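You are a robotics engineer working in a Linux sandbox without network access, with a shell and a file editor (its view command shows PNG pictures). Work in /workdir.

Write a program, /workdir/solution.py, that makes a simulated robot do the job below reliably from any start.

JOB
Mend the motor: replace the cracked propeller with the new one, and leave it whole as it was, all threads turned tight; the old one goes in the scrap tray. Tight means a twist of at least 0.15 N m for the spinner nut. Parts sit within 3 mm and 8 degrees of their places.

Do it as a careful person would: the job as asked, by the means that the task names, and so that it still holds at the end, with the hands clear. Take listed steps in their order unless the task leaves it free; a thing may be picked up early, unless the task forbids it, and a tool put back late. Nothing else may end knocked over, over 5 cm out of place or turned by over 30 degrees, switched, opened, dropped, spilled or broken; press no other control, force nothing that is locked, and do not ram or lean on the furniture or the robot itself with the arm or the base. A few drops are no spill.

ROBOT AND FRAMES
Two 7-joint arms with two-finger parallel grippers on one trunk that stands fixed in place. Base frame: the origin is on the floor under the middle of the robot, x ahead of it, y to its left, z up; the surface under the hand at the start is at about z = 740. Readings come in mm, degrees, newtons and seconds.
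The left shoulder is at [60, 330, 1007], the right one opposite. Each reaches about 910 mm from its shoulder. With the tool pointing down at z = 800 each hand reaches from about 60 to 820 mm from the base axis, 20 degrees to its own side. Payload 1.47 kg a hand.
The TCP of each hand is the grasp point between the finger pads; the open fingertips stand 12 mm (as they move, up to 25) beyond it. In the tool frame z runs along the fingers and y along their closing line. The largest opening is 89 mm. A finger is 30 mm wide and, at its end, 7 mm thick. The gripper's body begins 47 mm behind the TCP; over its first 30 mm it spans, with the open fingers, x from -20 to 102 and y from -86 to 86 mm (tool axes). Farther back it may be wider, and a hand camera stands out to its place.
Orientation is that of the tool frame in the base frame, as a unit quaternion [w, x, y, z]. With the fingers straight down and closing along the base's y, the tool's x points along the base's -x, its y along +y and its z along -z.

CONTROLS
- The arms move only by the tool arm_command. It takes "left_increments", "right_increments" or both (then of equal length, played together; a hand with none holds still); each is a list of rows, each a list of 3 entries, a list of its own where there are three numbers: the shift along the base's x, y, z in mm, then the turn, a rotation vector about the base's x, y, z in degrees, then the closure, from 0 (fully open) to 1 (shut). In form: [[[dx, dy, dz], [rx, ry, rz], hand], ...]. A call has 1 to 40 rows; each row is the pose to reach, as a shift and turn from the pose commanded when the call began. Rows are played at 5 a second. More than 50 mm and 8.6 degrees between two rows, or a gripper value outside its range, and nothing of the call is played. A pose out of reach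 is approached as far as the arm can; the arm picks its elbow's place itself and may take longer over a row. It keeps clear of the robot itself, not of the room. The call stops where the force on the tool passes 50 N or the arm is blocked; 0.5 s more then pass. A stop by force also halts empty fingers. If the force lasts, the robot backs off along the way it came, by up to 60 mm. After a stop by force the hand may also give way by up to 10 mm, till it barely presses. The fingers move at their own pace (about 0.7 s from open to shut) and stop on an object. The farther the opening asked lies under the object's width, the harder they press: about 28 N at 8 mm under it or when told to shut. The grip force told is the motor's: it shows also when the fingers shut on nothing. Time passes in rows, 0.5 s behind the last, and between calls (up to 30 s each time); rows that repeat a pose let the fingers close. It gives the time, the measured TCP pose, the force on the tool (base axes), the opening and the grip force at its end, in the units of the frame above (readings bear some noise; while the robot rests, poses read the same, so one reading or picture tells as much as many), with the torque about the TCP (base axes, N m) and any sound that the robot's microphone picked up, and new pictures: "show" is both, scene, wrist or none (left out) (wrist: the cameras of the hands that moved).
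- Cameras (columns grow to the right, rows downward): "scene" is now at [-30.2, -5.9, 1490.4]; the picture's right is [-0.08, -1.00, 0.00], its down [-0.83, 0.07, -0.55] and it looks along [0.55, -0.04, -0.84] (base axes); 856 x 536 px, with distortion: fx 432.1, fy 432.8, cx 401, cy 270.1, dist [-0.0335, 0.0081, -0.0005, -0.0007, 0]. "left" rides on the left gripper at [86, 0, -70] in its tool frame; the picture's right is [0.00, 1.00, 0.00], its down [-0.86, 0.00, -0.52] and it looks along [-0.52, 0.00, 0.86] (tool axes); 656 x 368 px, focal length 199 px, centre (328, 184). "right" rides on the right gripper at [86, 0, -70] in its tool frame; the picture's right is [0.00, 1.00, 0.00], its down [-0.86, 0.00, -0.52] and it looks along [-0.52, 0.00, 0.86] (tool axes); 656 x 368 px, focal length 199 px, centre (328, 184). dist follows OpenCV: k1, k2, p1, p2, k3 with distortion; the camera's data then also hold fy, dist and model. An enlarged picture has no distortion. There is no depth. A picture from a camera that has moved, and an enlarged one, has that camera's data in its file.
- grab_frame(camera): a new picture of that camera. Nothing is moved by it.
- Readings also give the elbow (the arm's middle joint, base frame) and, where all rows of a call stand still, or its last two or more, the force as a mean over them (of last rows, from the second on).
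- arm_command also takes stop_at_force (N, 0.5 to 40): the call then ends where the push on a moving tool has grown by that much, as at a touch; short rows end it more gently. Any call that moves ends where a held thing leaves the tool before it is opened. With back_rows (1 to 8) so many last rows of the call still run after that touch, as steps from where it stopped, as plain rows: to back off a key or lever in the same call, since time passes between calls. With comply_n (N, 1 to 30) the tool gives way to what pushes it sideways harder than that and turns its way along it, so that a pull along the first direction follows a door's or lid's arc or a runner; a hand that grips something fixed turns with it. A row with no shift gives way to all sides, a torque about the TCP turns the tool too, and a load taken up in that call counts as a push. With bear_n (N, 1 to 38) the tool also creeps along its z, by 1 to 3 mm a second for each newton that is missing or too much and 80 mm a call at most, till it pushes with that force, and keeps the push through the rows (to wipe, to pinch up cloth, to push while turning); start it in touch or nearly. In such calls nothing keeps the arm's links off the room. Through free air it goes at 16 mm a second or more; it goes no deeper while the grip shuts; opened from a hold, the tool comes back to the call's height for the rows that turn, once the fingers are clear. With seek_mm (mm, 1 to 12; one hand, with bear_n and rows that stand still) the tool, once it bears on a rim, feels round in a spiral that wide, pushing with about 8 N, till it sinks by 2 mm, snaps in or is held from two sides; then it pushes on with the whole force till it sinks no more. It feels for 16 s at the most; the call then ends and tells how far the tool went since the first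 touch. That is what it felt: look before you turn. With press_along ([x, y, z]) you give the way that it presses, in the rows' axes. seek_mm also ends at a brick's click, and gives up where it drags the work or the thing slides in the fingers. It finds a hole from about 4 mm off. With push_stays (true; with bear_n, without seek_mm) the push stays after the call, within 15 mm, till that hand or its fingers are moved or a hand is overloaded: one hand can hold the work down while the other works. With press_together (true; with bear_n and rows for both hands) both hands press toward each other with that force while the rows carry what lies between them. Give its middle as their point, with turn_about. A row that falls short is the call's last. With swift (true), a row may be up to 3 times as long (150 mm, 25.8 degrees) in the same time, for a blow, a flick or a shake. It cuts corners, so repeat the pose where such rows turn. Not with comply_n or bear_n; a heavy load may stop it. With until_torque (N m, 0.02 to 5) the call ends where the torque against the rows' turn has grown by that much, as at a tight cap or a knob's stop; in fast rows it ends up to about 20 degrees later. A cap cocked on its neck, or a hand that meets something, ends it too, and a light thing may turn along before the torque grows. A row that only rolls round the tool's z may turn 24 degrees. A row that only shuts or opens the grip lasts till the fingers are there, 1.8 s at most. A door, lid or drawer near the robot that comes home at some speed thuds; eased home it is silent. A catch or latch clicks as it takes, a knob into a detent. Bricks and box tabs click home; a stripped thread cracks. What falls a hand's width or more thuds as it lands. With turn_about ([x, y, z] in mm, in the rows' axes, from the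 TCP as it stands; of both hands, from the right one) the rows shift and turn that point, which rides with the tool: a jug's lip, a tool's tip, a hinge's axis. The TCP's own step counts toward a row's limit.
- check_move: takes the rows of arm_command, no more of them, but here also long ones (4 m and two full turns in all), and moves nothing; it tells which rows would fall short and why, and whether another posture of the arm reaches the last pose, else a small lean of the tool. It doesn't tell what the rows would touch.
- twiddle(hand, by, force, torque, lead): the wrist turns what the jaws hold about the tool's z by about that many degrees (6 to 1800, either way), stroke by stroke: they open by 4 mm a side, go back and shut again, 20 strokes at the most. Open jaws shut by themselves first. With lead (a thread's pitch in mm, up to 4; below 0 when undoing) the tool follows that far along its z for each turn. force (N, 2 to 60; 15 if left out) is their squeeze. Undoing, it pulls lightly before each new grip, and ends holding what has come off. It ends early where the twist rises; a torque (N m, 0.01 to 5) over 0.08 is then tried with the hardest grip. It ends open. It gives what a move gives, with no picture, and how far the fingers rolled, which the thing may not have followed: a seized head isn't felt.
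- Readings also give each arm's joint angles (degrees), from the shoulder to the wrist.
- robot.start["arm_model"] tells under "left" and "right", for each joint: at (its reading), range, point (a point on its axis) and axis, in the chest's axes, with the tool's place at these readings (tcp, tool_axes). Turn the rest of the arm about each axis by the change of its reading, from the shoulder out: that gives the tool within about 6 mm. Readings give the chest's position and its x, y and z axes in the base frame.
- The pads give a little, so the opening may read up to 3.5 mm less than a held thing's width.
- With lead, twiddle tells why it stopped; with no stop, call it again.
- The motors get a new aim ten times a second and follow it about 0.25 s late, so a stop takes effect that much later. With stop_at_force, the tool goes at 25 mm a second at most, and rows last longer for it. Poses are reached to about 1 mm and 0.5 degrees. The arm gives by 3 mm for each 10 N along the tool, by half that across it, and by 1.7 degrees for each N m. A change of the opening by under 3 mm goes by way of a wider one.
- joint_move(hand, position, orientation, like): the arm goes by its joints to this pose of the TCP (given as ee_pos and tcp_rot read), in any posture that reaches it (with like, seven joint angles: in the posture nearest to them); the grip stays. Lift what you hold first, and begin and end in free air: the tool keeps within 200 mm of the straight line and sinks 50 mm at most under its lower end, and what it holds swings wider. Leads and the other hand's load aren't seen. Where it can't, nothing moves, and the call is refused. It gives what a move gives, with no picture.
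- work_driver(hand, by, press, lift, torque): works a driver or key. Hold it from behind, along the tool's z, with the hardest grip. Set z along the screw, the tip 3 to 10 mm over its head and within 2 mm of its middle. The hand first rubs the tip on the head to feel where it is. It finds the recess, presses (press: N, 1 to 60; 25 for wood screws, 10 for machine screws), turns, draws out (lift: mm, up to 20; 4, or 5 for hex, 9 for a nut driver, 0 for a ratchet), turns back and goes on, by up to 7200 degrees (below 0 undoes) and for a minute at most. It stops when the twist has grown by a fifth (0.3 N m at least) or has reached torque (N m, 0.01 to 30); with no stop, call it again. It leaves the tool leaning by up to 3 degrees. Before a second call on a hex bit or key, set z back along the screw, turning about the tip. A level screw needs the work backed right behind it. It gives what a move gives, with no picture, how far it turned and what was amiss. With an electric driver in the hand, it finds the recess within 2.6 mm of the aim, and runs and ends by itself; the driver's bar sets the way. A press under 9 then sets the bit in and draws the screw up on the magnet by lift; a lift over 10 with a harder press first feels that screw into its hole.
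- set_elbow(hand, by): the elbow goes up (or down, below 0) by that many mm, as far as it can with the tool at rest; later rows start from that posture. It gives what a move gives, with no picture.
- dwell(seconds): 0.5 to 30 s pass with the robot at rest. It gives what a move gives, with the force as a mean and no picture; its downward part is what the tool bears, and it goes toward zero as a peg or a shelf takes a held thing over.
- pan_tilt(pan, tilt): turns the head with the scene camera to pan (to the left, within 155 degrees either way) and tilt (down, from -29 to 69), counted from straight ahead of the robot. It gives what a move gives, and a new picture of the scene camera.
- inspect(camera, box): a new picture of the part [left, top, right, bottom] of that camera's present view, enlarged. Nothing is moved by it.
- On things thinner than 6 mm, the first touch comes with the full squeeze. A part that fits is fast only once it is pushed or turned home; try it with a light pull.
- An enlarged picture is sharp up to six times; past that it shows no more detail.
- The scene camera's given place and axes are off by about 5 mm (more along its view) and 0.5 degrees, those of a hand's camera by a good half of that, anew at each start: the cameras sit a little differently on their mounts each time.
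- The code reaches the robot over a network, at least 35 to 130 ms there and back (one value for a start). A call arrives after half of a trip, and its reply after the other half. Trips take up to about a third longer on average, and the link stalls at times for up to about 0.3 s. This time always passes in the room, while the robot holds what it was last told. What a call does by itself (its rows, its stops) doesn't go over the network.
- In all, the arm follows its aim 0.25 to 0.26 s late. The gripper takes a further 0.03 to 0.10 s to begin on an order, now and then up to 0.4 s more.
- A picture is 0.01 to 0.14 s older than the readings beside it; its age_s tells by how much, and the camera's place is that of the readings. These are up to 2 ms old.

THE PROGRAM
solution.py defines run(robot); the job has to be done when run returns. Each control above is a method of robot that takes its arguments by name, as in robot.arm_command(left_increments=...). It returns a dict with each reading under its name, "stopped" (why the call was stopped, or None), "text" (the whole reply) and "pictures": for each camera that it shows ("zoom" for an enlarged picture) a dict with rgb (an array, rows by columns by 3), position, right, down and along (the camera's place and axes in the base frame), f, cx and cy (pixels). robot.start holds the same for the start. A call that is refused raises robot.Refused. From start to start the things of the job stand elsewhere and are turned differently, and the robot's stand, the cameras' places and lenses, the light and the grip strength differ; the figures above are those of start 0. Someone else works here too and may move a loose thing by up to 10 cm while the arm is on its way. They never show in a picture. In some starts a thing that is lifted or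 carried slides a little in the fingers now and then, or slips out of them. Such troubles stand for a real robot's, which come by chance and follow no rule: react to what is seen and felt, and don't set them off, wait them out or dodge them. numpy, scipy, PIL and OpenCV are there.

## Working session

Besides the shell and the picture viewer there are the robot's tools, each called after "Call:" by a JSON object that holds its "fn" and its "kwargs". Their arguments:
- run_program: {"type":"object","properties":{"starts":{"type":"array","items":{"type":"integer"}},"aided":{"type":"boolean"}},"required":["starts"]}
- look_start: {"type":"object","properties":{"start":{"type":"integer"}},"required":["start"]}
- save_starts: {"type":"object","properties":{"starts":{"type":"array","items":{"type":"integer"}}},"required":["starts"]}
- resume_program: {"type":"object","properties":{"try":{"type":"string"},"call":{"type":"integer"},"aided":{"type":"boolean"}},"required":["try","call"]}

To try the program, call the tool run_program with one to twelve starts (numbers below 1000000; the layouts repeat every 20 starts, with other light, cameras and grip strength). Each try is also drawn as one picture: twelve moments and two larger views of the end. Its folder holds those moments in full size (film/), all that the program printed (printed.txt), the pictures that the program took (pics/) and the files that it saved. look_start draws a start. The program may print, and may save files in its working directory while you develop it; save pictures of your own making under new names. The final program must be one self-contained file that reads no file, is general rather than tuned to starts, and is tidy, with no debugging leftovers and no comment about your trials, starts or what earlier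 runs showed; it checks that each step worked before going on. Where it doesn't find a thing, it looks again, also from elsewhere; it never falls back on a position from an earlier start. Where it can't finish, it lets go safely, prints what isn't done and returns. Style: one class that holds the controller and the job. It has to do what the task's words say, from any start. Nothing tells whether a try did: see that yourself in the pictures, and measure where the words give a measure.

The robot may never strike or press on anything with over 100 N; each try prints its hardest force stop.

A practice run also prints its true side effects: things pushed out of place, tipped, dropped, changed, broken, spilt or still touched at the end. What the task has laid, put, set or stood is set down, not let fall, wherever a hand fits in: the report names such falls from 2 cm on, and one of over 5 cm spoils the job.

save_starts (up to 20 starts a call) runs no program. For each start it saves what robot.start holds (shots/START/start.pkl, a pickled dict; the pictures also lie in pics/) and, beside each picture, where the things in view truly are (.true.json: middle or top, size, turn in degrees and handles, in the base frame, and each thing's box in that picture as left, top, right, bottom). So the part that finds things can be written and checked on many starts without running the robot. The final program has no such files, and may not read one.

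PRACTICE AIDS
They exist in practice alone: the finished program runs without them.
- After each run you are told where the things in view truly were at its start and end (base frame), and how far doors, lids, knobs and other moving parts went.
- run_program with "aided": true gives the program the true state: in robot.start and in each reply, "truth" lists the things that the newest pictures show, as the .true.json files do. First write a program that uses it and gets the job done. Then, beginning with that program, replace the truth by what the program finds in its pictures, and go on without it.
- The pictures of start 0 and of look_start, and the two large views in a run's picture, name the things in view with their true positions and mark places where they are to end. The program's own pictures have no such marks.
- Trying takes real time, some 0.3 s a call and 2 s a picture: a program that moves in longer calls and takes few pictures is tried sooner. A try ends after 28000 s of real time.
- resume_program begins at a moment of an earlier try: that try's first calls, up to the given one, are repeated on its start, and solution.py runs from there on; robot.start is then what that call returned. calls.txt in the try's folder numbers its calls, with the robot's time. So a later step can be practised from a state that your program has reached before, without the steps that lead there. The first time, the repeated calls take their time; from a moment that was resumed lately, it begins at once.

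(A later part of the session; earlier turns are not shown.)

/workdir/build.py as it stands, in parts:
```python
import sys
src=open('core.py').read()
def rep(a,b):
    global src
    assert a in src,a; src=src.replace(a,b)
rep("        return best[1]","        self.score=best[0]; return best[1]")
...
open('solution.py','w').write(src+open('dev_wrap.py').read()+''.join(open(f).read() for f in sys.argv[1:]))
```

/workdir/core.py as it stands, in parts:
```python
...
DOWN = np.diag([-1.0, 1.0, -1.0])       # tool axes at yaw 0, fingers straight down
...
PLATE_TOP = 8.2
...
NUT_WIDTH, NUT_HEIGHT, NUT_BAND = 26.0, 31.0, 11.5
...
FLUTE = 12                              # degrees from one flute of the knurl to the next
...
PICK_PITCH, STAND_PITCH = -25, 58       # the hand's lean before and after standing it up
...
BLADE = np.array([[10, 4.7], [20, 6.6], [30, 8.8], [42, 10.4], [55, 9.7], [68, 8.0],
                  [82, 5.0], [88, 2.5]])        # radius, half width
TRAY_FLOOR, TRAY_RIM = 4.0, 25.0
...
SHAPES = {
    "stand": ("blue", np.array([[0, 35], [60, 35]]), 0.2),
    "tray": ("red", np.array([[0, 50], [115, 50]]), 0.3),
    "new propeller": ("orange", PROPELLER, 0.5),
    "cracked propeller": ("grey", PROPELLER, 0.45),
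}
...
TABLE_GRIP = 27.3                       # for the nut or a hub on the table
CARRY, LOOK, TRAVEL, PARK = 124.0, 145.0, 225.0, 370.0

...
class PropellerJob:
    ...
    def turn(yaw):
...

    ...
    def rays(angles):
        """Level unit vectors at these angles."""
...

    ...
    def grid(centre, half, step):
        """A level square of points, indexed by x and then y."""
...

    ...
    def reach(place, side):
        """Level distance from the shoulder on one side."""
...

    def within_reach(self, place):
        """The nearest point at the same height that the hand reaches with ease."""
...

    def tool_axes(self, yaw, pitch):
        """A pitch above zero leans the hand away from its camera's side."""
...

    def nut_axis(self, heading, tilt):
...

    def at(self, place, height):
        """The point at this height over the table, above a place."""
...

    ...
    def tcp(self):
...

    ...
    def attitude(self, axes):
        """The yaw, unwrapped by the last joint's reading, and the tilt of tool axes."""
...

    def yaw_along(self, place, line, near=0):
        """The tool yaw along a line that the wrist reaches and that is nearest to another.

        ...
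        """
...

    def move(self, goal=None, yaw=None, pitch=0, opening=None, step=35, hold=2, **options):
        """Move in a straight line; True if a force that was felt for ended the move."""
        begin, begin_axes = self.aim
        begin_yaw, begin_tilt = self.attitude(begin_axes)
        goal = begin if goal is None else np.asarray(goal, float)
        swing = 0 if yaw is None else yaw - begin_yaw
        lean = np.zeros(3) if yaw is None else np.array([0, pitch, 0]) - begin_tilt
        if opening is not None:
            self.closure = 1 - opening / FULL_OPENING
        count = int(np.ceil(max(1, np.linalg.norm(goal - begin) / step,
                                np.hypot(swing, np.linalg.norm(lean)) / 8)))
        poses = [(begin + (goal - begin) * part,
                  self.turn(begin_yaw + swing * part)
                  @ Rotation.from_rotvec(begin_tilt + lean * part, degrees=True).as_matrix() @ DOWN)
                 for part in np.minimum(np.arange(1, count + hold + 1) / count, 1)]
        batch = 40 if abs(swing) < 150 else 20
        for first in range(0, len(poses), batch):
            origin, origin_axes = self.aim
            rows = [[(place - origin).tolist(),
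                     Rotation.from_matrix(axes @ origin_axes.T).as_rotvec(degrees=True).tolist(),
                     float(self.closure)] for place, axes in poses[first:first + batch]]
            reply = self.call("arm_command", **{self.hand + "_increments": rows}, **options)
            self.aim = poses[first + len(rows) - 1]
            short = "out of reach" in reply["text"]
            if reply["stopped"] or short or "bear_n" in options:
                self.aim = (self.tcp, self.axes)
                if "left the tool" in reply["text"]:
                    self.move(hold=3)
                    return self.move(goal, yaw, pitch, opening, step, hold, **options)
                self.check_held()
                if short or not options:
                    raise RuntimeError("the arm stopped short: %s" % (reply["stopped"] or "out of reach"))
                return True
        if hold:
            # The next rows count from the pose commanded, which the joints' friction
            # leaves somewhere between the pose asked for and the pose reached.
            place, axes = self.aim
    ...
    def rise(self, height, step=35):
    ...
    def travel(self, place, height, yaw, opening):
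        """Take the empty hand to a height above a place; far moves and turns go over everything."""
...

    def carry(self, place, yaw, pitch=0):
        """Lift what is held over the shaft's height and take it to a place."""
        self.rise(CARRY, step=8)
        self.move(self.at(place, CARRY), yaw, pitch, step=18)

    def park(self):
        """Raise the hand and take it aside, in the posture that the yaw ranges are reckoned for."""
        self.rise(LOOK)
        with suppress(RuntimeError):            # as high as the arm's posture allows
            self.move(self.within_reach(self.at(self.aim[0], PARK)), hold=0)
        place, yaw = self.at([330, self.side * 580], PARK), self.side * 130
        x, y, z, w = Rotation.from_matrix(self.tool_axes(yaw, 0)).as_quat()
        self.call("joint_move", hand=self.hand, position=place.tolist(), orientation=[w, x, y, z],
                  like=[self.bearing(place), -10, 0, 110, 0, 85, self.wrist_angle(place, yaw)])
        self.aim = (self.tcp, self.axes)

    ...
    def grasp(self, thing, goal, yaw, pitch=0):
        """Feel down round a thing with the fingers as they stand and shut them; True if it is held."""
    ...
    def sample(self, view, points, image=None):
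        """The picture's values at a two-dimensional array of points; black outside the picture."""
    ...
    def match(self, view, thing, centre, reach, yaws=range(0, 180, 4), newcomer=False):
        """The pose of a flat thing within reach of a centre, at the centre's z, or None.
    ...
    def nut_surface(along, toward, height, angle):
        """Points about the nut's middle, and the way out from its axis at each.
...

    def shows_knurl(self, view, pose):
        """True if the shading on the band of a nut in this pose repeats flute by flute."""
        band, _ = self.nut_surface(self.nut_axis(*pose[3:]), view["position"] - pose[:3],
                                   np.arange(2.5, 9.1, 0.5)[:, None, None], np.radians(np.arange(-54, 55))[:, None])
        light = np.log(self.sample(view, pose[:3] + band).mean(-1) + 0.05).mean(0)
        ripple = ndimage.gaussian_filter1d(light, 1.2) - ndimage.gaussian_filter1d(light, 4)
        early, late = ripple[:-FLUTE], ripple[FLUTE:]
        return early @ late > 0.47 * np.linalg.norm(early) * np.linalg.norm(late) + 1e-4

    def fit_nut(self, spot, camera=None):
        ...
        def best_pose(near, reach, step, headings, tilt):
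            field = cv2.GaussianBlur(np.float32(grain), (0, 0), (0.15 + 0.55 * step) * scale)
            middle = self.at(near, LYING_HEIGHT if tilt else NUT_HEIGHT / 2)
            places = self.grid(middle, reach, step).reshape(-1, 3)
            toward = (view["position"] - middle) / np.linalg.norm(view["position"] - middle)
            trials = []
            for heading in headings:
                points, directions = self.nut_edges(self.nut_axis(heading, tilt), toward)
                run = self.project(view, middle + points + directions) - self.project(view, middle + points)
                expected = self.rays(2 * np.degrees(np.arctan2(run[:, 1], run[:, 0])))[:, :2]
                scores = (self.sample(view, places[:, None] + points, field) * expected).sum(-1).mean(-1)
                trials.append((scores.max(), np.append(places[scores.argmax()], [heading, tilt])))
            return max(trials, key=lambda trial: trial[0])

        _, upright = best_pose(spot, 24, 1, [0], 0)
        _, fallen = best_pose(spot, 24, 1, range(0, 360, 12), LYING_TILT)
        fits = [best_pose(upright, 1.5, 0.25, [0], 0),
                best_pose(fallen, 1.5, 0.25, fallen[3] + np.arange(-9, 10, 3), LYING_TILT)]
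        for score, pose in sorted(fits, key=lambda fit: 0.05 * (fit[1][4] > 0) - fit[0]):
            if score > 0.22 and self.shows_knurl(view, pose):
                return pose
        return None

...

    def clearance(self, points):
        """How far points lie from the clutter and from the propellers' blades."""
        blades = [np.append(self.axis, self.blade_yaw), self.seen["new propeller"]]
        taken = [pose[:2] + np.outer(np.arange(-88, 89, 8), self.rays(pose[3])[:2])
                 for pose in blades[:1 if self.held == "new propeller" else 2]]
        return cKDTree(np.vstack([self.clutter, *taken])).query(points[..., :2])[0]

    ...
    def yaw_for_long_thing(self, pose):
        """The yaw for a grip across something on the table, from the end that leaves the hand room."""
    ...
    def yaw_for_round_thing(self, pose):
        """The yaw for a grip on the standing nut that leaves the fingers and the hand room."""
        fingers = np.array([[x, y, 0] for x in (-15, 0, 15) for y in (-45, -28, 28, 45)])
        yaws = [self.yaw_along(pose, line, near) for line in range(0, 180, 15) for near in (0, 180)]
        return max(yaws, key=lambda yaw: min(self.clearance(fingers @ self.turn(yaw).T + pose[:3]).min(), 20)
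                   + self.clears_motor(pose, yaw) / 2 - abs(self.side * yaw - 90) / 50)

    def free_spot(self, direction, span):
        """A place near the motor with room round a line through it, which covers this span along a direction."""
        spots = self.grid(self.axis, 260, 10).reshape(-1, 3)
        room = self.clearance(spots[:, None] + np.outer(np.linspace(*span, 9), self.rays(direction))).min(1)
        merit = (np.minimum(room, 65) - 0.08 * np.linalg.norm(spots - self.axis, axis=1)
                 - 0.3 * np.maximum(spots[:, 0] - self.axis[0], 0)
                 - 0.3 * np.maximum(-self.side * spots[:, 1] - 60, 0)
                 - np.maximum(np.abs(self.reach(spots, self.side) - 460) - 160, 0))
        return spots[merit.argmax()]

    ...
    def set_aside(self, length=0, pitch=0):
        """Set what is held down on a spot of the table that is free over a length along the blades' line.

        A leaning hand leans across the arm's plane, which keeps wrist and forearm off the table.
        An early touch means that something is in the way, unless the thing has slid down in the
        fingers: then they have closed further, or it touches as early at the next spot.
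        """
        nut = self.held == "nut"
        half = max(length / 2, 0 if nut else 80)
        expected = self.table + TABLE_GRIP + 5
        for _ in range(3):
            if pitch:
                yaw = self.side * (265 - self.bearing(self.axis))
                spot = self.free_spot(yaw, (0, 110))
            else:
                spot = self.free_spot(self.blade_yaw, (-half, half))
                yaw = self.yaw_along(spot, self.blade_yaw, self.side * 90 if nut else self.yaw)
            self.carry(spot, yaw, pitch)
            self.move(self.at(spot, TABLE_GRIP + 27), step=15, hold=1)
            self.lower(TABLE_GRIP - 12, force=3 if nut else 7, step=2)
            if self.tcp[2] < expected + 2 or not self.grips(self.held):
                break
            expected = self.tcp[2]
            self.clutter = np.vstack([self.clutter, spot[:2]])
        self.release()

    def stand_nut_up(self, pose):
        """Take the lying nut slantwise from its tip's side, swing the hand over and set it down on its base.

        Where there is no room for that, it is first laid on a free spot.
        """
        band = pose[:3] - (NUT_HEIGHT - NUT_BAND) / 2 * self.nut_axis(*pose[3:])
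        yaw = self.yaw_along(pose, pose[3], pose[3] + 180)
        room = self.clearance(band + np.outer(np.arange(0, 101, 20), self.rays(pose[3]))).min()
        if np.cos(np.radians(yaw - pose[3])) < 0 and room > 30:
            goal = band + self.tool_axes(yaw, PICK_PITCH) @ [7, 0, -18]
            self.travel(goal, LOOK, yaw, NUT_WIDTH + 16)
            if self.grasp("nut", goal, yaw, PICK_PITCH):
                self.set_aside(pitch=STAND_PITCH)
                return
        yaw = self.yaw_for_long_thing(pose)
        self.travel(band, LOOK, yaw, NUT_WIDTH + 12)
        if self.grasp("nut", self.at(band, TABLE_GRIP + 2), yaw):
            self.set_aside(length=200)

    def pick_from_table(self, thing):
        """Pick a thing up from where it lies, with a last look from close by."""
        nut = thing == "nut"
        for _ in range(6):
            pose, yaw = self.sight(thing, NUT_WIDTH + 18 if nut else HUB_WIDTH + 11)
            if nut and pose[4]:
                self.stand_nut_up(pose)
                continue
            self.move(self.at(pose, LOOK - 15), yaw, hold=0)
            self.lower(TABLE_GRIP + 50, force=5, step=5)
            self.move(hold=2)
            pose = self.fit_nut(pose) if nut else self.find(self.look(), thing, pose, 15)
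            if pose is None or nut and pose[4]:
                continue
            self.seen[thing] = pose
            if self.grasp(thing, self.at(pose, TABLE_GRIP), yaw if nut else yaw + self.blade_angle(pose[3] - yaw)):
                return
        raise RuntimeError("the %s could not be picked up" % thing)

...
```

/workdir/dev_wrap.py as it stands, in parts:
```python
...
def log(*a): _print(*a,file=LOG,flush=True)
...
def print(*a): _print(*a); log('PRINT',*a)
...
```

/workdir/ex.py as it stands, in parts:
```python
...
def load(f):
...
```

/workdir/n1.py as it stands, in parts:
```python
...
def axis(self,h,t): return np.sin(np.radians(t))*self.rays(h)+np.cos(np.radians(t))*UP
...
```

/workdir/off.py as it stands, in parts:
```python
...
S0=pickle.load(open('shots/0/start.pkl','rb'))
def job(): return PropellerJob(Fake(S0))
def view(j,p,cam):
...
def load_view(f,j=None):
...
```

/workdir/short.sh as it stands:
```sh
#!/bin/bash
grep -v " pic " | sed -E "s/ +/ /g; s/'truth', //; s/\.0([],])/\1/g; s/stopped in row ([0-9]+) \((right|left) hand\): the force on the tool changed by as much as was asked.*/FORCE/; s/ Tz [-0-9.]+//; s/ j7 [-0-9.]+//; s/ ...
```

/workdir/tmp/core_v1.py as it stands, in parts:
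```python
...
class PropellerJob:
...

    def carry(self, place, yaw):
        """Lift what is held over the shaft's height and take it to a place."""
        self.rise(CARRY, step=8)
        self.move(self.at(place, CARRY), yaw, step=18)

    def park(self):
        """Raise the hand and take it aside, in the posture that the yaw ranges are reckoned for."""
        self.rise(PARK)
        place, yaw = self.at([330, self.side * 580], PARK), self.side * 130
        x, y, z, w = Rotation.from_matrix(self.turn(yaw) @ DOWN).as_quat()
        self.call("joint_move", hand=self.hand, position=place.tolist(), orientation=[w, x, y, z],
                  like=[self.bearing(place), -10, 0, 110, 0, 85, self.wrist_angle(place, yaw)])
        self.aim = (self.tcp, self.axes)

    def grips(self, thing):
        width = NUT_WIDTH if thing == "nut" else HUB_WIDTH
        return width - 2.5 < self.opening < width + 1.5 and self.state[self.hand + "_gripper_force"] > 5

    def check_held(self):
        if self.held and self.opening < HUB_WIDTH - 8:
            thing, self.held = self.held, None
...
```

View /workdir/tmp/a.png

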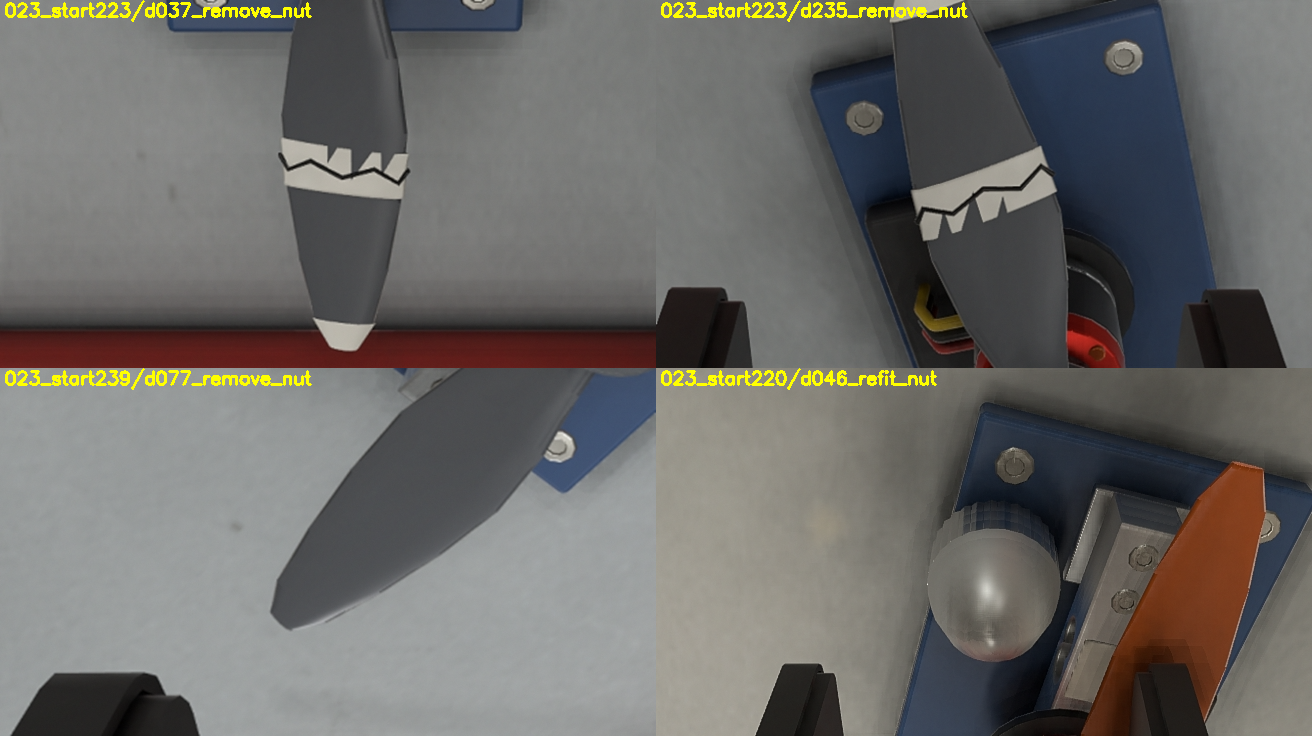

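```bash
cd /workdir; for r in runs/023_*; do echo == $r $(grep -m1 AXIS $r/log.txt | cut -c1-40); grep -E "5[78]\.[0-9]? *\] F" $r/log.txt | ./short.sh 130 | head -8; done; python3 - <<'E'
import json,glob,collections
h=collections.defaultdict(list)
for f in glob.glob('shots/*/pics/*scene*.true.json'):
    d=json.load(open(f))
    d=d if isinstance(d,list) else d.get('things',d)
    for o in d: h[o['name']].append(o)
for n,l in h.items(): print(n,len(l),l[0].get('size'),[ (o.get('centre') or o.get('top')) for o in l[:4]])
E
```

```text
== runs/023_start220 AXIS right [464.71 -20.07 747.98] 89.997
#197 mv l 534.0 [385.3 89.5 862.4] y223.9 [-0.2 58. ] F [0.2, 0.4, 0.6] o 26.2 28.3 
#198 mv l 535.8 [384.4 89.7 795.4] y223.9 [-0.1 57.9] F [0.1, 1.5, 0.2] o 26.2 27.8 
#199 mv {sf: 3} l 539.6 [384.7 89.1 767.5] y223.7 [-0.2 57.9] F [-0.2, -0.6, 0.7] o 26.2 27.9 ["FORCE
#200 mv l 541.4 [384.2 89.5 767.5] y223.7 [-0.2 57.9] F [0.1, -0.2, -0.6] o 39.7 0.0 
#201 mv l 542.8 [383.8 88.3 884.9] y223.8 [-0. 57.6] F [0.2, 0.8, -0.2] o 39.7 0.1 
#202 mv l 544.3 [383.5 92.2 963.8] y223.8 [-0. 57.6] F [0.5, -0.4, 0.9] o 39.7 0.1 
== runs/023_start221 AXIS right [465.05 -69.81 747.86] 89.981
== runs/023_start223 AXIS left [515.07 -19.99 748.16] 90.1094
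== runs/023_start227 AXIS right [414.98 -19.82 748.13] 89.841
== runs/023_start229 AXIS right [ 514.92 -119.8 747.69] 90.
#169 mv r 487.1 [515.3 39.8 862.5] y-240.1 [ 0.3 58. ] F [0.6, 0.5, -0.3] o 26.2 27.7 
#170 mv r 488.8 [514.3 39.8 793.3] y-240.2 [ 0.3 57.9] F [-0.1, -0.3, -0.3] o 26.2 27.7 
#171 mv {sf: 3} r 492.8 [514.8 40.1 766.8] y-240.2 [ 0.3 57.9] F [-0.2, 1.1, 0.3] o 26.2 28.1 ["FORCE
#172 mv r 494.6 [514.8 40.1 766.8] y-240.2 [ 0.3 57.9] F [0, 0.2, 0.1] o 39.6 0.1 
#173 mv r 496.0 [514.6 40.3 883.5] y-240.1 [ 0.1 57.9] F [-0.7, 0.1, -0.2] o 39.6 0.0 
#174 mv r 497.4 [514.1 40.3 964.3] y-240.2 [ 0.2 57.9] F [-0.2, -0.5, 0.5] o 39.6 0.1 
== runs/023_start234 AXIS right [514.79 -69.62 748.17] 89.971
#232 mv r 591.5 [463.9 61.6 863.3] y-235.1 [ 0. 58.2] F [0.5, -0.1, -0.3] o 26.0 24.1 
#233 mv r 593.2 [464.2 60.1 795.2] y-235.1 [ 0.1 58.2] F [0.1, 0.3, -0.8] o 26.0 24.2 
#234 mv {sf: 3} r 597.1 [465.1 59. 766.2] y-235.1 [ 0.1 58.2] F [0.2, 0.4, 0.2] o 26.0 23.4 ["FORCE
#235 mv r 598.9 [464.9 58. 766. ] y-235.1 [ 0.1 58.2] F [0.1, -0.9, 0.3] o 39.7 0.2 
#236 mv r 600.3 [464.8 59.4 883.8] y-234.9 [ 0.2 58.1] F [-0.2, -0.8, 0] o 39.7 0.1 
#237 mv r 601.8 [465.1 58.2 963.3] y-234.9 [ 0.2 58.1] F [0.4, 0.6, 0.5] o 39.7 0.0 
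== runs/023_start236 AXIS left [414.99 30.3 748.09] 90.1002
== runs/023_start239 AXIS right [564.9 29.84 748.02] 89.914
new propeller 20 [176.0, 21.0, 12.0] [[636.0, 132.0, 746.0], [561.0, 35.0, 746.0], [368.0, 100.0, 746.0], [396.0, 44.0, 746.0]]
spinner nut 20 [26.0, 26.0, 31.0] [[515.0, -20.0, 822.0], [465.0, 30.0, 822.0], [465.0, -20.0, 822.0], [515.0, -20.0, 822.0]]
cracked propeller 20 [176.0, 21.0, 12.0] [[515.0, -20.0, 800.0], [465.0, 30.0, 800.0], [465.0, -20.0, 800.0], [515.0, -20.0, 800.0]]
scrap 20 [94.0, 224.0] [[485.0, -195.0, 744.0], [435.0, -145.0, 744.0], [435.0, -195.0, 744.0], [485.0, -195.0, 744.0]]
scrap tray 20 [100.0, 230.0, 25.0] [[485.0, -195.0, 752.0], [435.0, -145.0, 752.0], [435.0, -195.0, 752.0], [485.0, -195.0, 752.0]]
plywood rib 95 [4.0, 170.0, 37.0] [[530.0, -359.0, 763.0], [530.0, -385.0, 763.0], [530.0, -437.0, 763.0], [530.0, -463.0, 763.0]]
end rib 31 [6.0, 170.0, 37.0] [[530.0, -411.0, 763.0], [530.0, -515.0, 763.0], [480.0, -361.0, 763.0], [480.0, -465.0, 763.0]]
servo wheel 20 [30.0, 30.0, 11.0] [[485.0, 350.0, 745.0], [435.0, 400.0, 745.0], [435.0, 350.0, 745.0], [485.0, 350.0, 745.0]]
gear cover 20 [70.0, 38.0, 22.0] [[570.0, 335.0, 751.0], [520.0, 385.0, 751.0], [520.0, 335.0, 751.0], [570.0, 335.0, 751.0]]
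leaflet 14 [420.0, 193.0, 265.0] [[740.0, -14.0, 873.0], [744.0, -52.0, 873.0], [764.0, 20.0, 873.0], [666.0, -92.0, 873.0]]
```

```bash
cd /workdir; cat leantest.py | head -50; cat m8.py; python3 - <<'E'
import cv2,glob,numpy as np
fs=[f'shots/{i}/pics/000_scene.png' for i in (0,3,7,14,16,19)]
import os
fs=[f if os.path.exists(f) else glob.glob(os.path.dirname(f)+'/*scene*.png')[0] for f in fs]
ims=[cv2.resize(cv2.imread(f)[20:480,80:760],None,fx=0.75,fy=0.75) for f in fs]
cv2.imwrite('tmp/a.png',np.vstack([np.hstack(ims[:3]),np.hstack(ims[3:])]))
E
```

```text
def fk(m,q):
    R=np.eye(3); t=np.zeros(3); pts=[]
    for a,p,ax,v in zip(m['at'],m['point'],m['axis'],q):
        p=np.array(p); pts.append(R@p+t+[0,0,1006.8])
        Ri=Rotation.from_rotvec(np.array(ax)/np.linalg.norm(ax)*np.radians(v-a)).as_matrix()
        t=t+R@(p-Ri@p); R=R@Ri
    return np.array(pts)
def run(robot):
    j=Dev(robot); j.survey(); out=[]
    for hand in('right','left'):
        j.use(hand); m=robot.start['arm_model'][hand]
        for x,y in [(250,-150),(250,0),(250,130),(330,-200),(330,-60),(330,60),(330,180),(420,-150),(420,0),(420,130),(480,-60),(480,80)]:
            spot=np.array([x,-j.side*y,0.]); yaw=j.side*(270-j.bearing(spot))
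            try:
                j.travel(spot,TRAVEL,j.side*90,40); j.move(j.at(spot,LOOK),j.side*90,-25)
                j.move(j.at(spot,LOOK),yaw,58,step=18)
                q=j.state[hand+'_joint angles']; P=fk(m,q)
                _print(hand,x,y,'yaw %.0f'%yaw,np.round(q).astype(int),'W',(P[5]-[0,0,j.tcp[2]]).round(),'elbow dz %.0f'%(j.state[hand+'_elbow'][2]-j.tcp[2]))
                j.move(j.at(spot,TRAVEL),j.side*90,0)
            except RuntimeError as e:
                _print(hand,x,y,'FAIL',[l[:200] for l in j.state['text'].split('\n') if 'reach' in l or 'stopped' in l]); j.park()
        j.park()
from off import *
import multiprocessing as mp
data=pickle.load(open('tmp/zooms.pkl','rb'))
cv2.setNumThreads(1)
def one(i):
    d=data[i]; j=job(); v=dict(d['view'],image=d['view']['image'].astype(np.float32))
    j.look_closely=lambda *a: v
    q=j.fit_nut(d['spot']); t=d['truth']
    near=bool(t and t['centre'][2]<770 and np.linalg.norm(d['spot'][:2]-t['centre'][:2])<25)
    if q is None: return ('miss' if near else 'none',d['f'])
    err=np.linalg.norm(q[:2]-t['centre'][:2]) if t and t['centre'][2]<770 else 999
    return ('ok' if err<4 and (q[4]>45)==(t['tilt']>45) else 'WRONG %.0f'%err,d['f'])
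if __name__=='__main__':
    R=mp.Pool(2).map(one,range(len(data)))
    from collections import Counter
    print(Counter(r[0] for r in R)); print([r for r in R if r[0] not in('ok','none')])
```

View /workdir/tmp/a.png

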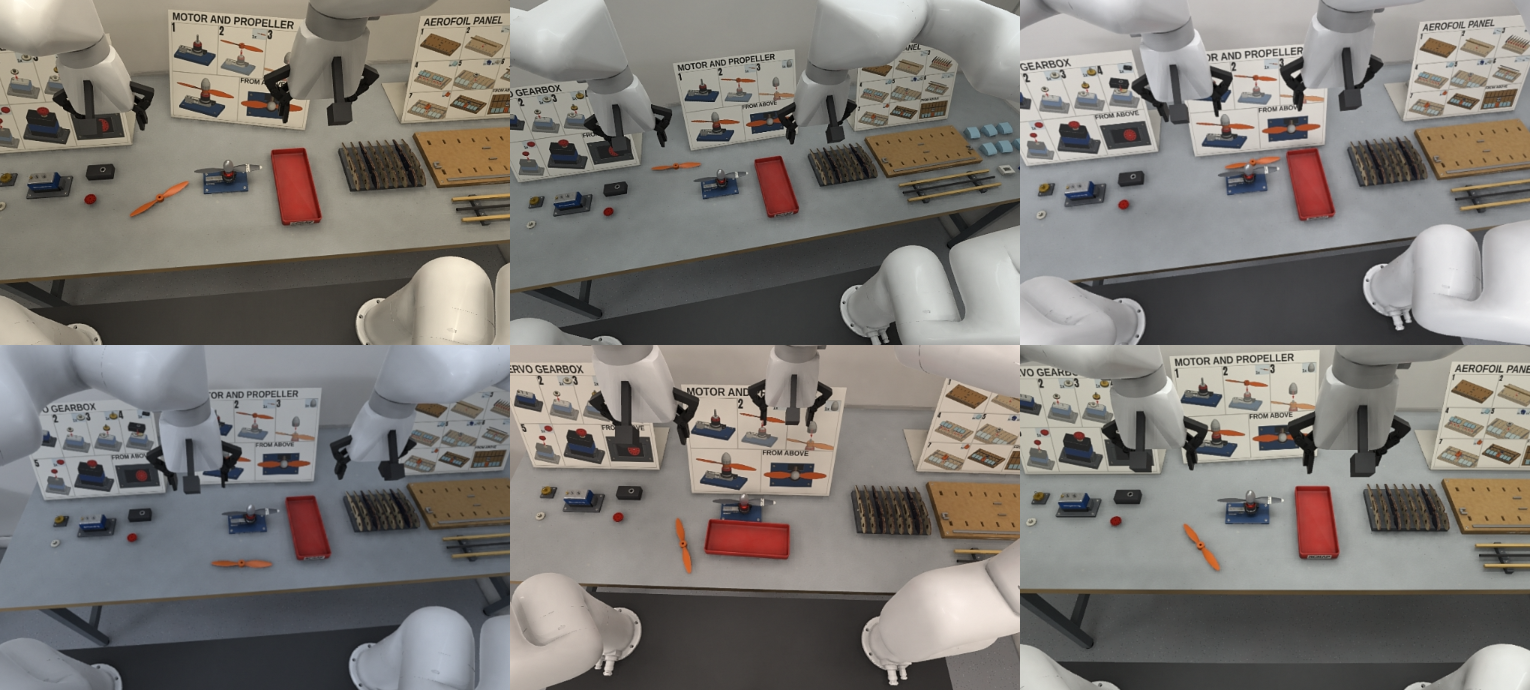

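```bash
cd /workdir; cut -c1-220 runs/022_start0/printed.txt; python3 - <<'E'
import pickle
d=pickle.load(open('tmp/zooms.pkl','rb')); print(len(d), d[0].keys())
E
```

```text
right 250 -150 yaw -227 [  2 -34  79 153 -18  66 127] W [ 80. -57. 170.] elbow dz 367
right 250 0 yaw -210 [ 75  11  13 130 -51  82 146] W [ 77.  52. 184.] elbow dz 400
right 250 130 FAIL ['right hand out of reach, approached as far as the arm can: row 17 (row 17: the arm would meet the other arm; short by 0.0 mm and 10.0 degrees)']
right 330 -200 yaw -244 [-29 -45  88 148  -9  61 117] W [185. -58. 159.] elbow dz 330
right 330 -60 yaw -225 [ 41  12  33 130 -54  85 148] W [177.  35. 185.] elbow dz 398
right 330 60 yaw -215 [111  27 -38 115 -40  70 131] W [147. 111. 175.] elbow dz 365
right 330 180 FAIL ['right hand out of reach, approached as far as the arm can: row 3 (row 3: joint 1 at its end (1 is at the shoulder); short by 25.0 mm and 0.0 degrees)']
right 420 -150 yaw -243 [-51 -78  94 130  24  62  85] W [257.   7. 125.] elbow dz 178
right 420 0 yaw -227 [ 45  27  23 108 -60  88 142] W [266.  97. 182.] elbow dz 359
right 420 130 yaw -218 [ 92  45 -30  86 -36  76 121] W [230. 196. 164.] elbow dz 296
right 480 -60 yaw -237 [ 68  28 -15 107 -47  78 134] W [335.  62. 176.] elbow dz 354
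right 480 80 yaw -226 [110  74 -75  87  13  68  92] W [281. 175. 134.] elbow dz 188
left 250 -150 yaw 227 [  2 -35  79 153 -17  66 127] W [ 81.  58. 170.] elbow dz 368
left 250 0 yaw 210 [ 79  10   9 130 -50  82 146] W [ 77. -50. 184.] elbow dz 401
left 250 130 FAIL ['left hand out of reach, approached as far as the arm can: row 17 (row 17: the arm would meet the other arm; short by 1.0 mm and 10.0 degrees)']
Traceback (most recent call last):
  File "solution.py", line 1107, in run
    j.move(j.at(spot,LOOK),yaw,58,step=18)
    ~~~~~~^^^^^^^^^^^^^^^^^^^^^^^^^^^^^^^^
  File "solution.py", line 234, in move
    raise RuntimeError("the arm stopped short: %s" % (reply["stopped"] or "out of reach"))
RuntimeError: the arm stopped short: out of reach

During handling of the above exception, another exception occurred:

Traceback (most recent call last):
  File "solution.py", line 1112, in run
    _print(hand,x,y,'FAIL',[l[:200] for l in j.state['text'].split('\n') if 'reach' in l or 'stopped' in l]); j.park()
                                                                                                              ~~~~~~^^
  File "solution.py", line 281, in park
    self.call("joint_move", hand=self.hand, position=place.tolist(), orientation=[w, x, y, z],
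    ~~~~~~~~~^^^^^^^^^^^^^^^^^^^^^^^^^^^^^^^^^^^^^^^^^^^^^^^^^^^^^^^^^^^^^^^^^^^^^^^^^^^^^^^^^
  File "solution.py", line 1063, in call
    try: r=super().call(control,**a)
           ~~~~~~~~~~~~^^^^^^^^^^^^^
  File "solution.py", line 174, in call
    reply = getattr(self.robot, control)(**arguments)
Refused: it found no way there; nothing moved
234 dict_keys(['f', 'view', 'spot', 'truth', 'shape'])
```

```bash
cd /workdir; cp core.py tmp/core_v3.py; cat > m11.py <<'E'
from off import *
import multiprocessing as mp
cv2.setNumThreads(1)
def run(r):
    L=open(r+'/log.txt').read().split('\n'); out=[]; seen=set()
    for i,l in enumerate(L):
        m=re.match(r"  SEE fit\((\w*) lie.*\) nut \[([^\]]*)\] ([-0-9.]+) \('truth', \[([^\]]*)\]",l)
        if not m: continue
        q=np.array(m.group(2).split(),float); t=np.array(m.group(4).split(','),float)
        key=tuple((q[:2]/3).round()); ok=np.linalg.norm(q[:2]-t[:2])<15 and t[2]>700
        if not ok and key in seen: continue
        seen.add(key)
        n=int(L[i-1].split()[1]); f=glob.glob(r+'/d%03d_*'%n)[0]
        j,v,p=load_view(f)
        dome,_=j.nut_surface(j.nut_axis(*q[3:]),v['position']-q[:3],np.arange(14,27,1.)[:,None,None],np.radians(np.arange(-50,51,5))[:,None])
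        c=j.sample(v,q[:3]+dome).reshape(-1,3); g=c.mean(1)
        out.append((ok,q[4]>0,m.group(1),round(float(np.median(g)),2),round(float(np.percentile(g,80)),2),round(float(np.median(c.max(1)/c.min(1))),2),f))
    return out
if __name__=='__main__':
    R=sum(mp.Pool(2).map(run,[r for r in sorted(glob.glob('runs/02[013]_*'))+sorted(glob.glob('runs/01[89]_*'))]),[])
    for ok in (True,False):
        for lie in (False,True):
            a=np.array([r[3:6] for r in R if r[0]==ok and r[1]==lie])
            if len(a): print(ok,lie,len(a),'min',a.min(0),'5%',np.percentile(a,5,0),'med',np.median(a,0),'max',a.max(0))
    print([r for r in R if not r[0]])
    print(sorted([r for r in R if r[0]],key=lambda r:r[3])[:6])
E
python3 m11.py
```

```text
True False 152 min [0.65 0.75 1.01] 5% [0.74 0.8  1.01] med [0.79 0.85 1.02] max [0.95 1.17 1.11]
True True 33 min [0.73 0.77 1.01] 5% [0.75 0.79 1.01] med [0.82 0.91 1.02] max [0.99 1.32 1.11]
False False 7 min [0.5  0.51 1.04] 5% [0.52 0.53 1.04] med [0.58 0.6  1.04] max [0.64 0.65 5.46]
[(np.False_, np.False_, 'l', 0.64, 0.65, 5.46, 'runs/023_start220/d606_refit_nut.pkl'), (np.False_, np.False_, 'l', 0.57, 0.59, 1.04, 'runs/023_start223/d037_remove_nut.pkl'), (np.False_, np.False_, 'l', 0.56, 0.57, 1.04, 'runs/023_start223/d235_remove_nut.pkl'), (np.False_, np.False_, 'r', 0.63, 0.64, 1.04, 'runs/023_start227/d034_remove_nut.pkl'), (np.False_, np.False_, 'r', 0.59, 0.6, 1.04, 'runs/023_start239/d028_remove_nut.pkl'), (np.False_, np.False_, 'r', 0.5, 0.51, 1.04, 'runs/023_start239/d077_remove_nut.pkl'), (np.False_, np.False_, 'l', 0.58, 0.6, 1.04, 'runs/023_start239/d159_remove_nut.pkl')]
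[(np.True_, np.False_, 'l', 0.65, 0.75, 1.11, 'runs/023_start220/d318_refit_nut.pkl'), (np.True_, np.False_, 'l', 0.65, 0.76, 1.11, 'runs/023_start220/d1148_refit_nut.pkl'), (np.True_, np.False_, 'l', 0.66, 0.81, 1.02, 'runs/021_start218/d044_refit_nut.pkl'), (np.True_, np.False_, '', 0.7, 0.88, 1.02, 'runs/021_start218/d045_refit_nut.pkl'), (np.True_, np.False_, 'r', 0.72, 0.81, 1.02, 'runs/020_start201/d026_remove_nut.pkl'), (np.True_, np.True_, 'l', 0.73, 0.89, 1.03, 'runs/023_start220/d527_refit_nut.pkl')]
```

```bash
cd /workdir; python3 - <<'E'
s=open('core.py').read()
def rep(a,b):
    global s
    assert s.count(a)==1,(s.count(a),a); s=s.replace(a,b)
rep("CARRY, LOOK, TRAVEL, PARK = 124.0, 145.0, 225.0, 370.0","SKIM, CARRY, LOOK, TRAVEL, PARK = 54.0, 124.0, 145.0, 225.0, 370.0")
rep('''    def move(self, goal=None, yaw=None, pitch=0, opening=None, step=35, hold=2, **options):
        """Move in a straight line; True if a force that was felt for ended the move."""''',
'''    def move(self, goal=None, yaw=None, pitch=0, opening=None, step=35, hold=2, via=(), **options):
        """Move in straight lines; True if a force that was felt for ended the move."""''')
rep('''        count = int(np.ceil(max(1, np.linalg.norm(goal - begin) / step,
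                                np.hypot(swing, np.linalg.norm(lean)) / 8)))
        poses = [(begin + (goal - begin) * part,
                  self.turn(begin_yaw + swing * part)
                  @ Rotation.from_rotvec(begin_tilt + lean * part, degrees=True).as_matrix() @ DOWN)
                 for part in np.minimum(np.arange(1, count + hold + 1) / count, 1)]
''','''        places, least = [begin], max(1, np.hypot(swing, np.linalg.norm(lean)) / 8)
        for corner in (*via, goal):
            count = int(np.ceil(max(least, np.linalg.norm(corner - places[-1]) / step)))
            places.extend(np.linspace(places[-1], corner, count + 1)[1:])
        poses = [(place, self.turn(begin_yaw + swing * part)
                  @ Rotation.from_rotvec(begin_tilt + lean * part, degrees=True).as_matrix() @ DOWN)
                 for place, part in zip(places, np.linspace(0, 1, len(places)))][1:]
        poses += poses[-1:] * hold
''')
rep('''                    return self.move(goal, yaw, pitch, opening, step, hold, **options)''',
'''                    return self.move(goal, yaw, pitch, opening, step, hold, via, **options)''')
rep('''    def carry(self, place, yaw, pitch=0):
        """Lift what is held over the shaft's height and take it to a place."""
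        self.rise(CARRY, step=8)
        self.move(self.at(place, CARRY), yaw, pitch, step=18)
''','''    def carry(self, place, yaw):
        """Take what is held to a place, over the shaft's height.

        The nut would roll far from up there, so where the table is free it is carried and turned low.
        """
        if self.held != "nut":
            self.rise(CARRY, step=8)
            self.move(self.at(place, CARRY), yaw, step=18)
            return
        begin, end = self.aim[0], self.at(place, 0)
        way = np.linspace(begin, end, 2 + int(np.linalg.norm(end[:2] - begin[:2]) / 20))
        low = self.clearance(way) > 45
        way[:, 2] = self.table + np.where(low, SKIM, CARRY)
        if low[0]:
            self.move(way[0], hold=0)
            self.move(yaw=yaw, hold=0)
        self.move(way[-1], step=25, via=[way[0], *way[:-1]])
        if not low[0]:
            self.move(yaw=yaw, hold=0)
''')
rep('''            self.move(self.within_reach(self.at(self.aim[0], PARK)), hold=0)''',
'''            self.move(self.within_reach(self.at(self.aim[0], PARK)), self.yaw, hold=0)''')
rep('''    def shows_knurl(self, view, pose):
        """True if the shading on the band of a nut in this pose repeats flute by flute."""
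        band, _ = self.nut_surface(self.nut_axis(*pose[3:]), view["position"] - pose[:3],
                                   np.arange(2.5, 9.1, 0.5)[:, None, None], np.radians(np.arange(-54, 55))[:, None])
        light = np.log(self.sample(view, pose[:3] + band).mean(-1) + 0.05).mean(0)
        ripple = ndimage.gaussian_filter1d(light, 1.2) - ndimage.gaussian_filter1d(light, 4)
        early, late = ripple[:-FLUTE], ripple[FLUTE:]
        return early @ late > 0.47 * np.linalg.norm(early) * np.linalg.norm(late) + 1e-4
''','''    def shows_nut(self, view, pose):
        """True if a nut in this pose has a bright dome, and a band whose shading repeats flute by flute."""
        along, toward = self.nut_axis(*pose[3:]), view["position"] - pose[:3]
        angles = np.radians(np.arange(-54, 55))[:, None]
        band, dome = (self.sample(view, pose[:3] + self.nut_surface(along, toward, heights[:, None, None], angles)[0])
                      for heights in (np.arange(2.5, 9.1, 0.5), np.arange(14.0, 27.0)))
        if np.percentile(dome.mean(-1), 80) < 0.7:
            return False
        light = np.log(band.mean(-1) + 0.05).mean(0)
        ripple = ndimage.gaussian_filter1d(light, 1.2) - ndimage.gaussian_filter1d(light, 4)
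        early, late = ripple[:-FLUTE], ripple[FLUTE:]
        return early @ late > 0.45 * np.linalg.norm(early) * np.linalg.norm(late) + 1e-4
''')
rep("self.shows_knurl(view, pose)","self.shows_nut(view, pose)")
rep('''            places = self.grid(middle, reach, step).reshape(-1, 3)
            toward''','''            places = self.grid(middle, reach, step).reshape(-1, 3)
            places[:, 2] += self.floor(places)
            toward''')
rep('''    def clearance(self, points):''','''    def floor(self, points):
        """The height of what a loose thing rests on at points: the stand's plate, the tray or the table."""
        height = 0.0
        for thing, top in (("stand", PLATE_TOP), ("tray", TRAY_FLOOR)):
            pose, corner = self.seen[thing], SHAPES[thing][1][-1]
            local = np.abs((points[..., :3] - pose[:3]) @ self.turn(pose[3]))[..., :2]
            height = np.where((local < corner).all(-1), top, height)
        return height

    def off_blades(self, place):
        """The shortest level way from the line that the blades on the motor cover to a place."""
        line, way = self.rays(self.blade_yaw), (place[:3] - self.axis) * [1, 1, 0]
        return way - np.clip(way @ line, -BLADE[-1, 0], BLADE[-1, 0]) * line

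    def clearance(self, points):''')
rep('''        """The yaw for a grip on the standing nut that leaves the fingers and the hand room."""
''','''        """The yaw for a grip on the standing nut that leaves the fingers and the hand room."""
        x, y, _ = self.off_blades(pose)
        if np.hypot(x, y) < 45:
            return self.yaw_along(pose, np.degrees(np.arctan2(y, x)))
''')
rep('''        room = self.clearance(spots[:, None] + np.outer(np.linspace(*span, 9), self.rays(direction))).min(1)
        merit = (np.minimum(room, 65) - 0.08 * np.linalg.norm(spots - self.axis, axis=1)
                 - 0.3 * np.maximum(spots[:, 0] - self.axis[0], 0)
                 - 0.3 * np.maximum(-self.side * spots[:, 1] - 60, 0)
''','''        lines = spots[:, None] + np.outer(np.linspace(*span, 9), self.rays(direction))
        merit = (np.minimum(self.clearance(lines).min(1), 65) - 0.08 * np.linalg.norm(spots - self.axis, axis=1)
                 - 0.3 * np.maximum(spots[:, 0] - self.axis[0], 0)
                 - 0.3 * np.maximum(-self.side * spots[:, 1] - 60, 0)
                 - np.maximum(330 - self.reach(lines, -self.side).min(1), 0)
''')
rep('''            self.carry(spot, yaw, pitch)
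            self.move(self.at(spot, TABLE_GRIP + 27), step=15, hold=1)
''','''            self.carry(spot, yaw)
            self.move(self.at(spot, SKIM), yaw, pitch, step=15, hold=1)
''')
rep('''    def stand_nut_up(self, pose):
        """Take the lying nut slantwise from its tip's side, swing the hand over and set it down on its base.

        Where there is no room for that, it is first laid on a free spot.
        """
        band = pose[:3] - (NUT_HEIGHT - NUT_BAND) / 2 * self.nut_axis(*pose[3:])
        yaw = self.yaw_along(pose, pose[3], pose[3] + 180)
        room = self.clearance(band + np.outer(np.arange(0, 101, 20), self.rays(pose[3]))).min()
        if np.cos(np.radians(yaw - pose[3])) < 0 and room > 30:
            goal = band + self.tool_axes(yaw, PICK_PITCH) @ [7, 0, -18]
            self.travel(goal, LOOK, yaw, NUT_WIDTH + 16)
            if self.grasp("nut", goal, yaw, PICK_PITCH):
                self.set_aside(pitch=STAND_PITCH)
                return
        yaw = self.yaw_for_long_thing(pose)
        self.travel(band, LOOK, yaw, NUT_WIDTH + 12)
        if self.grasp("nut", self.at(band, TABLE_GRIP + 2), yaw):
            self.set_aside(length=200)
''','''    def stand_nut_up(self, pose):
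        """Take the lying nut slantwise from its tip's side, swing the hand over and set it down on its base.

        Where there is no room for that, it is first laid on a free spot.
        """
        band = pose[:3] - (NUT_HEIGHT - NUT_BAND) / 2 * self.nut_axis(*pose[3:])
        yaw = self.yaw_along(pose, pose[3], pose[3] + 180)
        room = self.clearance(band + np.outer(np.arange(0, 101, 20), self.rays(pose[3]))).min()
        if np.cos(np.radians(yaw - pose[3])) < 0 and room > 30:
            goal = band + self.tool_axes(yaw, PICK_PITCH) @ [7, 0, -18]
            self.travel(goal, LOOK, yaw, NUT_WIDTH + 16)
            if self.grasp("nut", goal, yaw, PICK_PITCH):
                self.move(self.at(goal, SKIM), yaw, hold=0)
                self.set_aside(pitch=STAND_PITCH)
                return
        self.fetch_nut(band, self.yaw_for_long_thing(pose))

    def fetch_nut(self, band, yaw):
        """Bring the nut to a free spot; near the blades it is taken with the edge of the fingers."""
        away, width = self.off_blades(band), self.rays(yaw)
        aside = np.clip(40 - np.linalg.norm(away), 0, 8) * np.sign(away @ width) * width
        self.travel(band + aside, LOOK, yaw, NUT_WIDTH + 12)
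        if self.grasp("nut", self.at(band + aside, self.floor(band) + TABLE_GRIP + 2), yaw):
            self.set_aside(length=200)
''')
rep('''            if nut and pose[4]:
                self.stand_nut_up(pose)
                continue
''','''            if nut and pose[4]:
                self.stand_nut_up(pose)
                continue
            if nut and (self.floor(pose) or np.linalg.norm(self.off_blades(pose)) < 35):
                self.fetch_nut(pose[:3], yaw)
                continue
''')
open('core.py','w').write(s)
E
cat > drops.py <<'E'

class Dropper(Dev):
    """injects: drops (open the fingers in mid-carry) and slides (regrip the standing nut higher up)"""
    rng=None
    def call(s,control,**a):
        key=s.hand+'_increments'
        if s.rng is None:
            s.rng=np.random.default_rng(int(abs(s.state['left_ee_pos'][0]*1000+s.robot.start['pictures']['scene']['position'][0]*1000)))
            s.todo=dict(PLAN)
        if control=='arm_command' and s.held and len(a)==1:
            rows=a[key]; shift=np.array(rows[-1][0]); level=abs(s.attitude(s.axes)[1]).max()<10
            if s.held=='nut' and s.todo.get('slide',0)>0 and level and s.tcp[2]<769 and shift[2]>20 and len(rows)<20 and s.tag=='refit_nut':
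                s.todo['slide']-=1; d=float(s.rng.choice([4,7,10,13,15])); z=[0,0,0]
                a[key]=[[z,z,0.62]]*4+[[[0,0,d],z,0.62]]*4+[[[0,0,d],z,1.0]]*5+[r for r in rows if r[0][2]>d]
                r=super().call(control,**a); log('DROP slide',d); return r
            if s.todo.get(s.held,0)>0 and np.linalg.norm(shift[:2])>15 and s.rng.random()<PROB and level and len(rows)>3:
                k=int(s.rng.integers(2,min(len(rows),28)))
                if np.abs(rows[k-1][1][:2]).max()<10 and s.tcp[2]+rows[k-1][0][2]>LOW and (s.held=='nut' or np.linalg.norm((s.tcp+rows[k-1][0]-s.axis)[:2])>25):
                    s.todo[s.held]-=1; p=rows[k-1]
                    a[key]=rows[:k]+[[p[0],p[1],0.5]]*6+[[p[0],p[1],1.0]]*6
                    r=super().call(control,**a); r['stopped']='dropped'; log('DROP',s.held,s.tcp,'axis',s.axis[:2].round()); return r
        return super().call(control,**a)
PLAN={'nut':3}; PROB=0.8; LOW=780
def run(robot):
    j=Dropper(robot); j.run(); j.call('grab_frame',camera='scene')
    log('END',[(n,t['centre'],t['yaw'],t['tilt']) for n,t in j.truth.items() if n in('spinner nut','new propeller','cracked propeller','scrap tray')])
E
python3 build.py && python3 -c "import ast;ast.parse(open('solution.py').read())" && awk 'length>118' core.py; sed -i 's/^def job(): return PropellerJob(Fake(S0))/def job():\n    j=PropellerJob(Fake(S0)); j.seen={"stand":np.array([0,900,748,0.]),"tray":np.array([0,900,748,0.])}; return j/' off.py
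```

```text
(no output)
```

```bash
cd /workdir; python3 build.py drops.py
```

```text
(no output)
```

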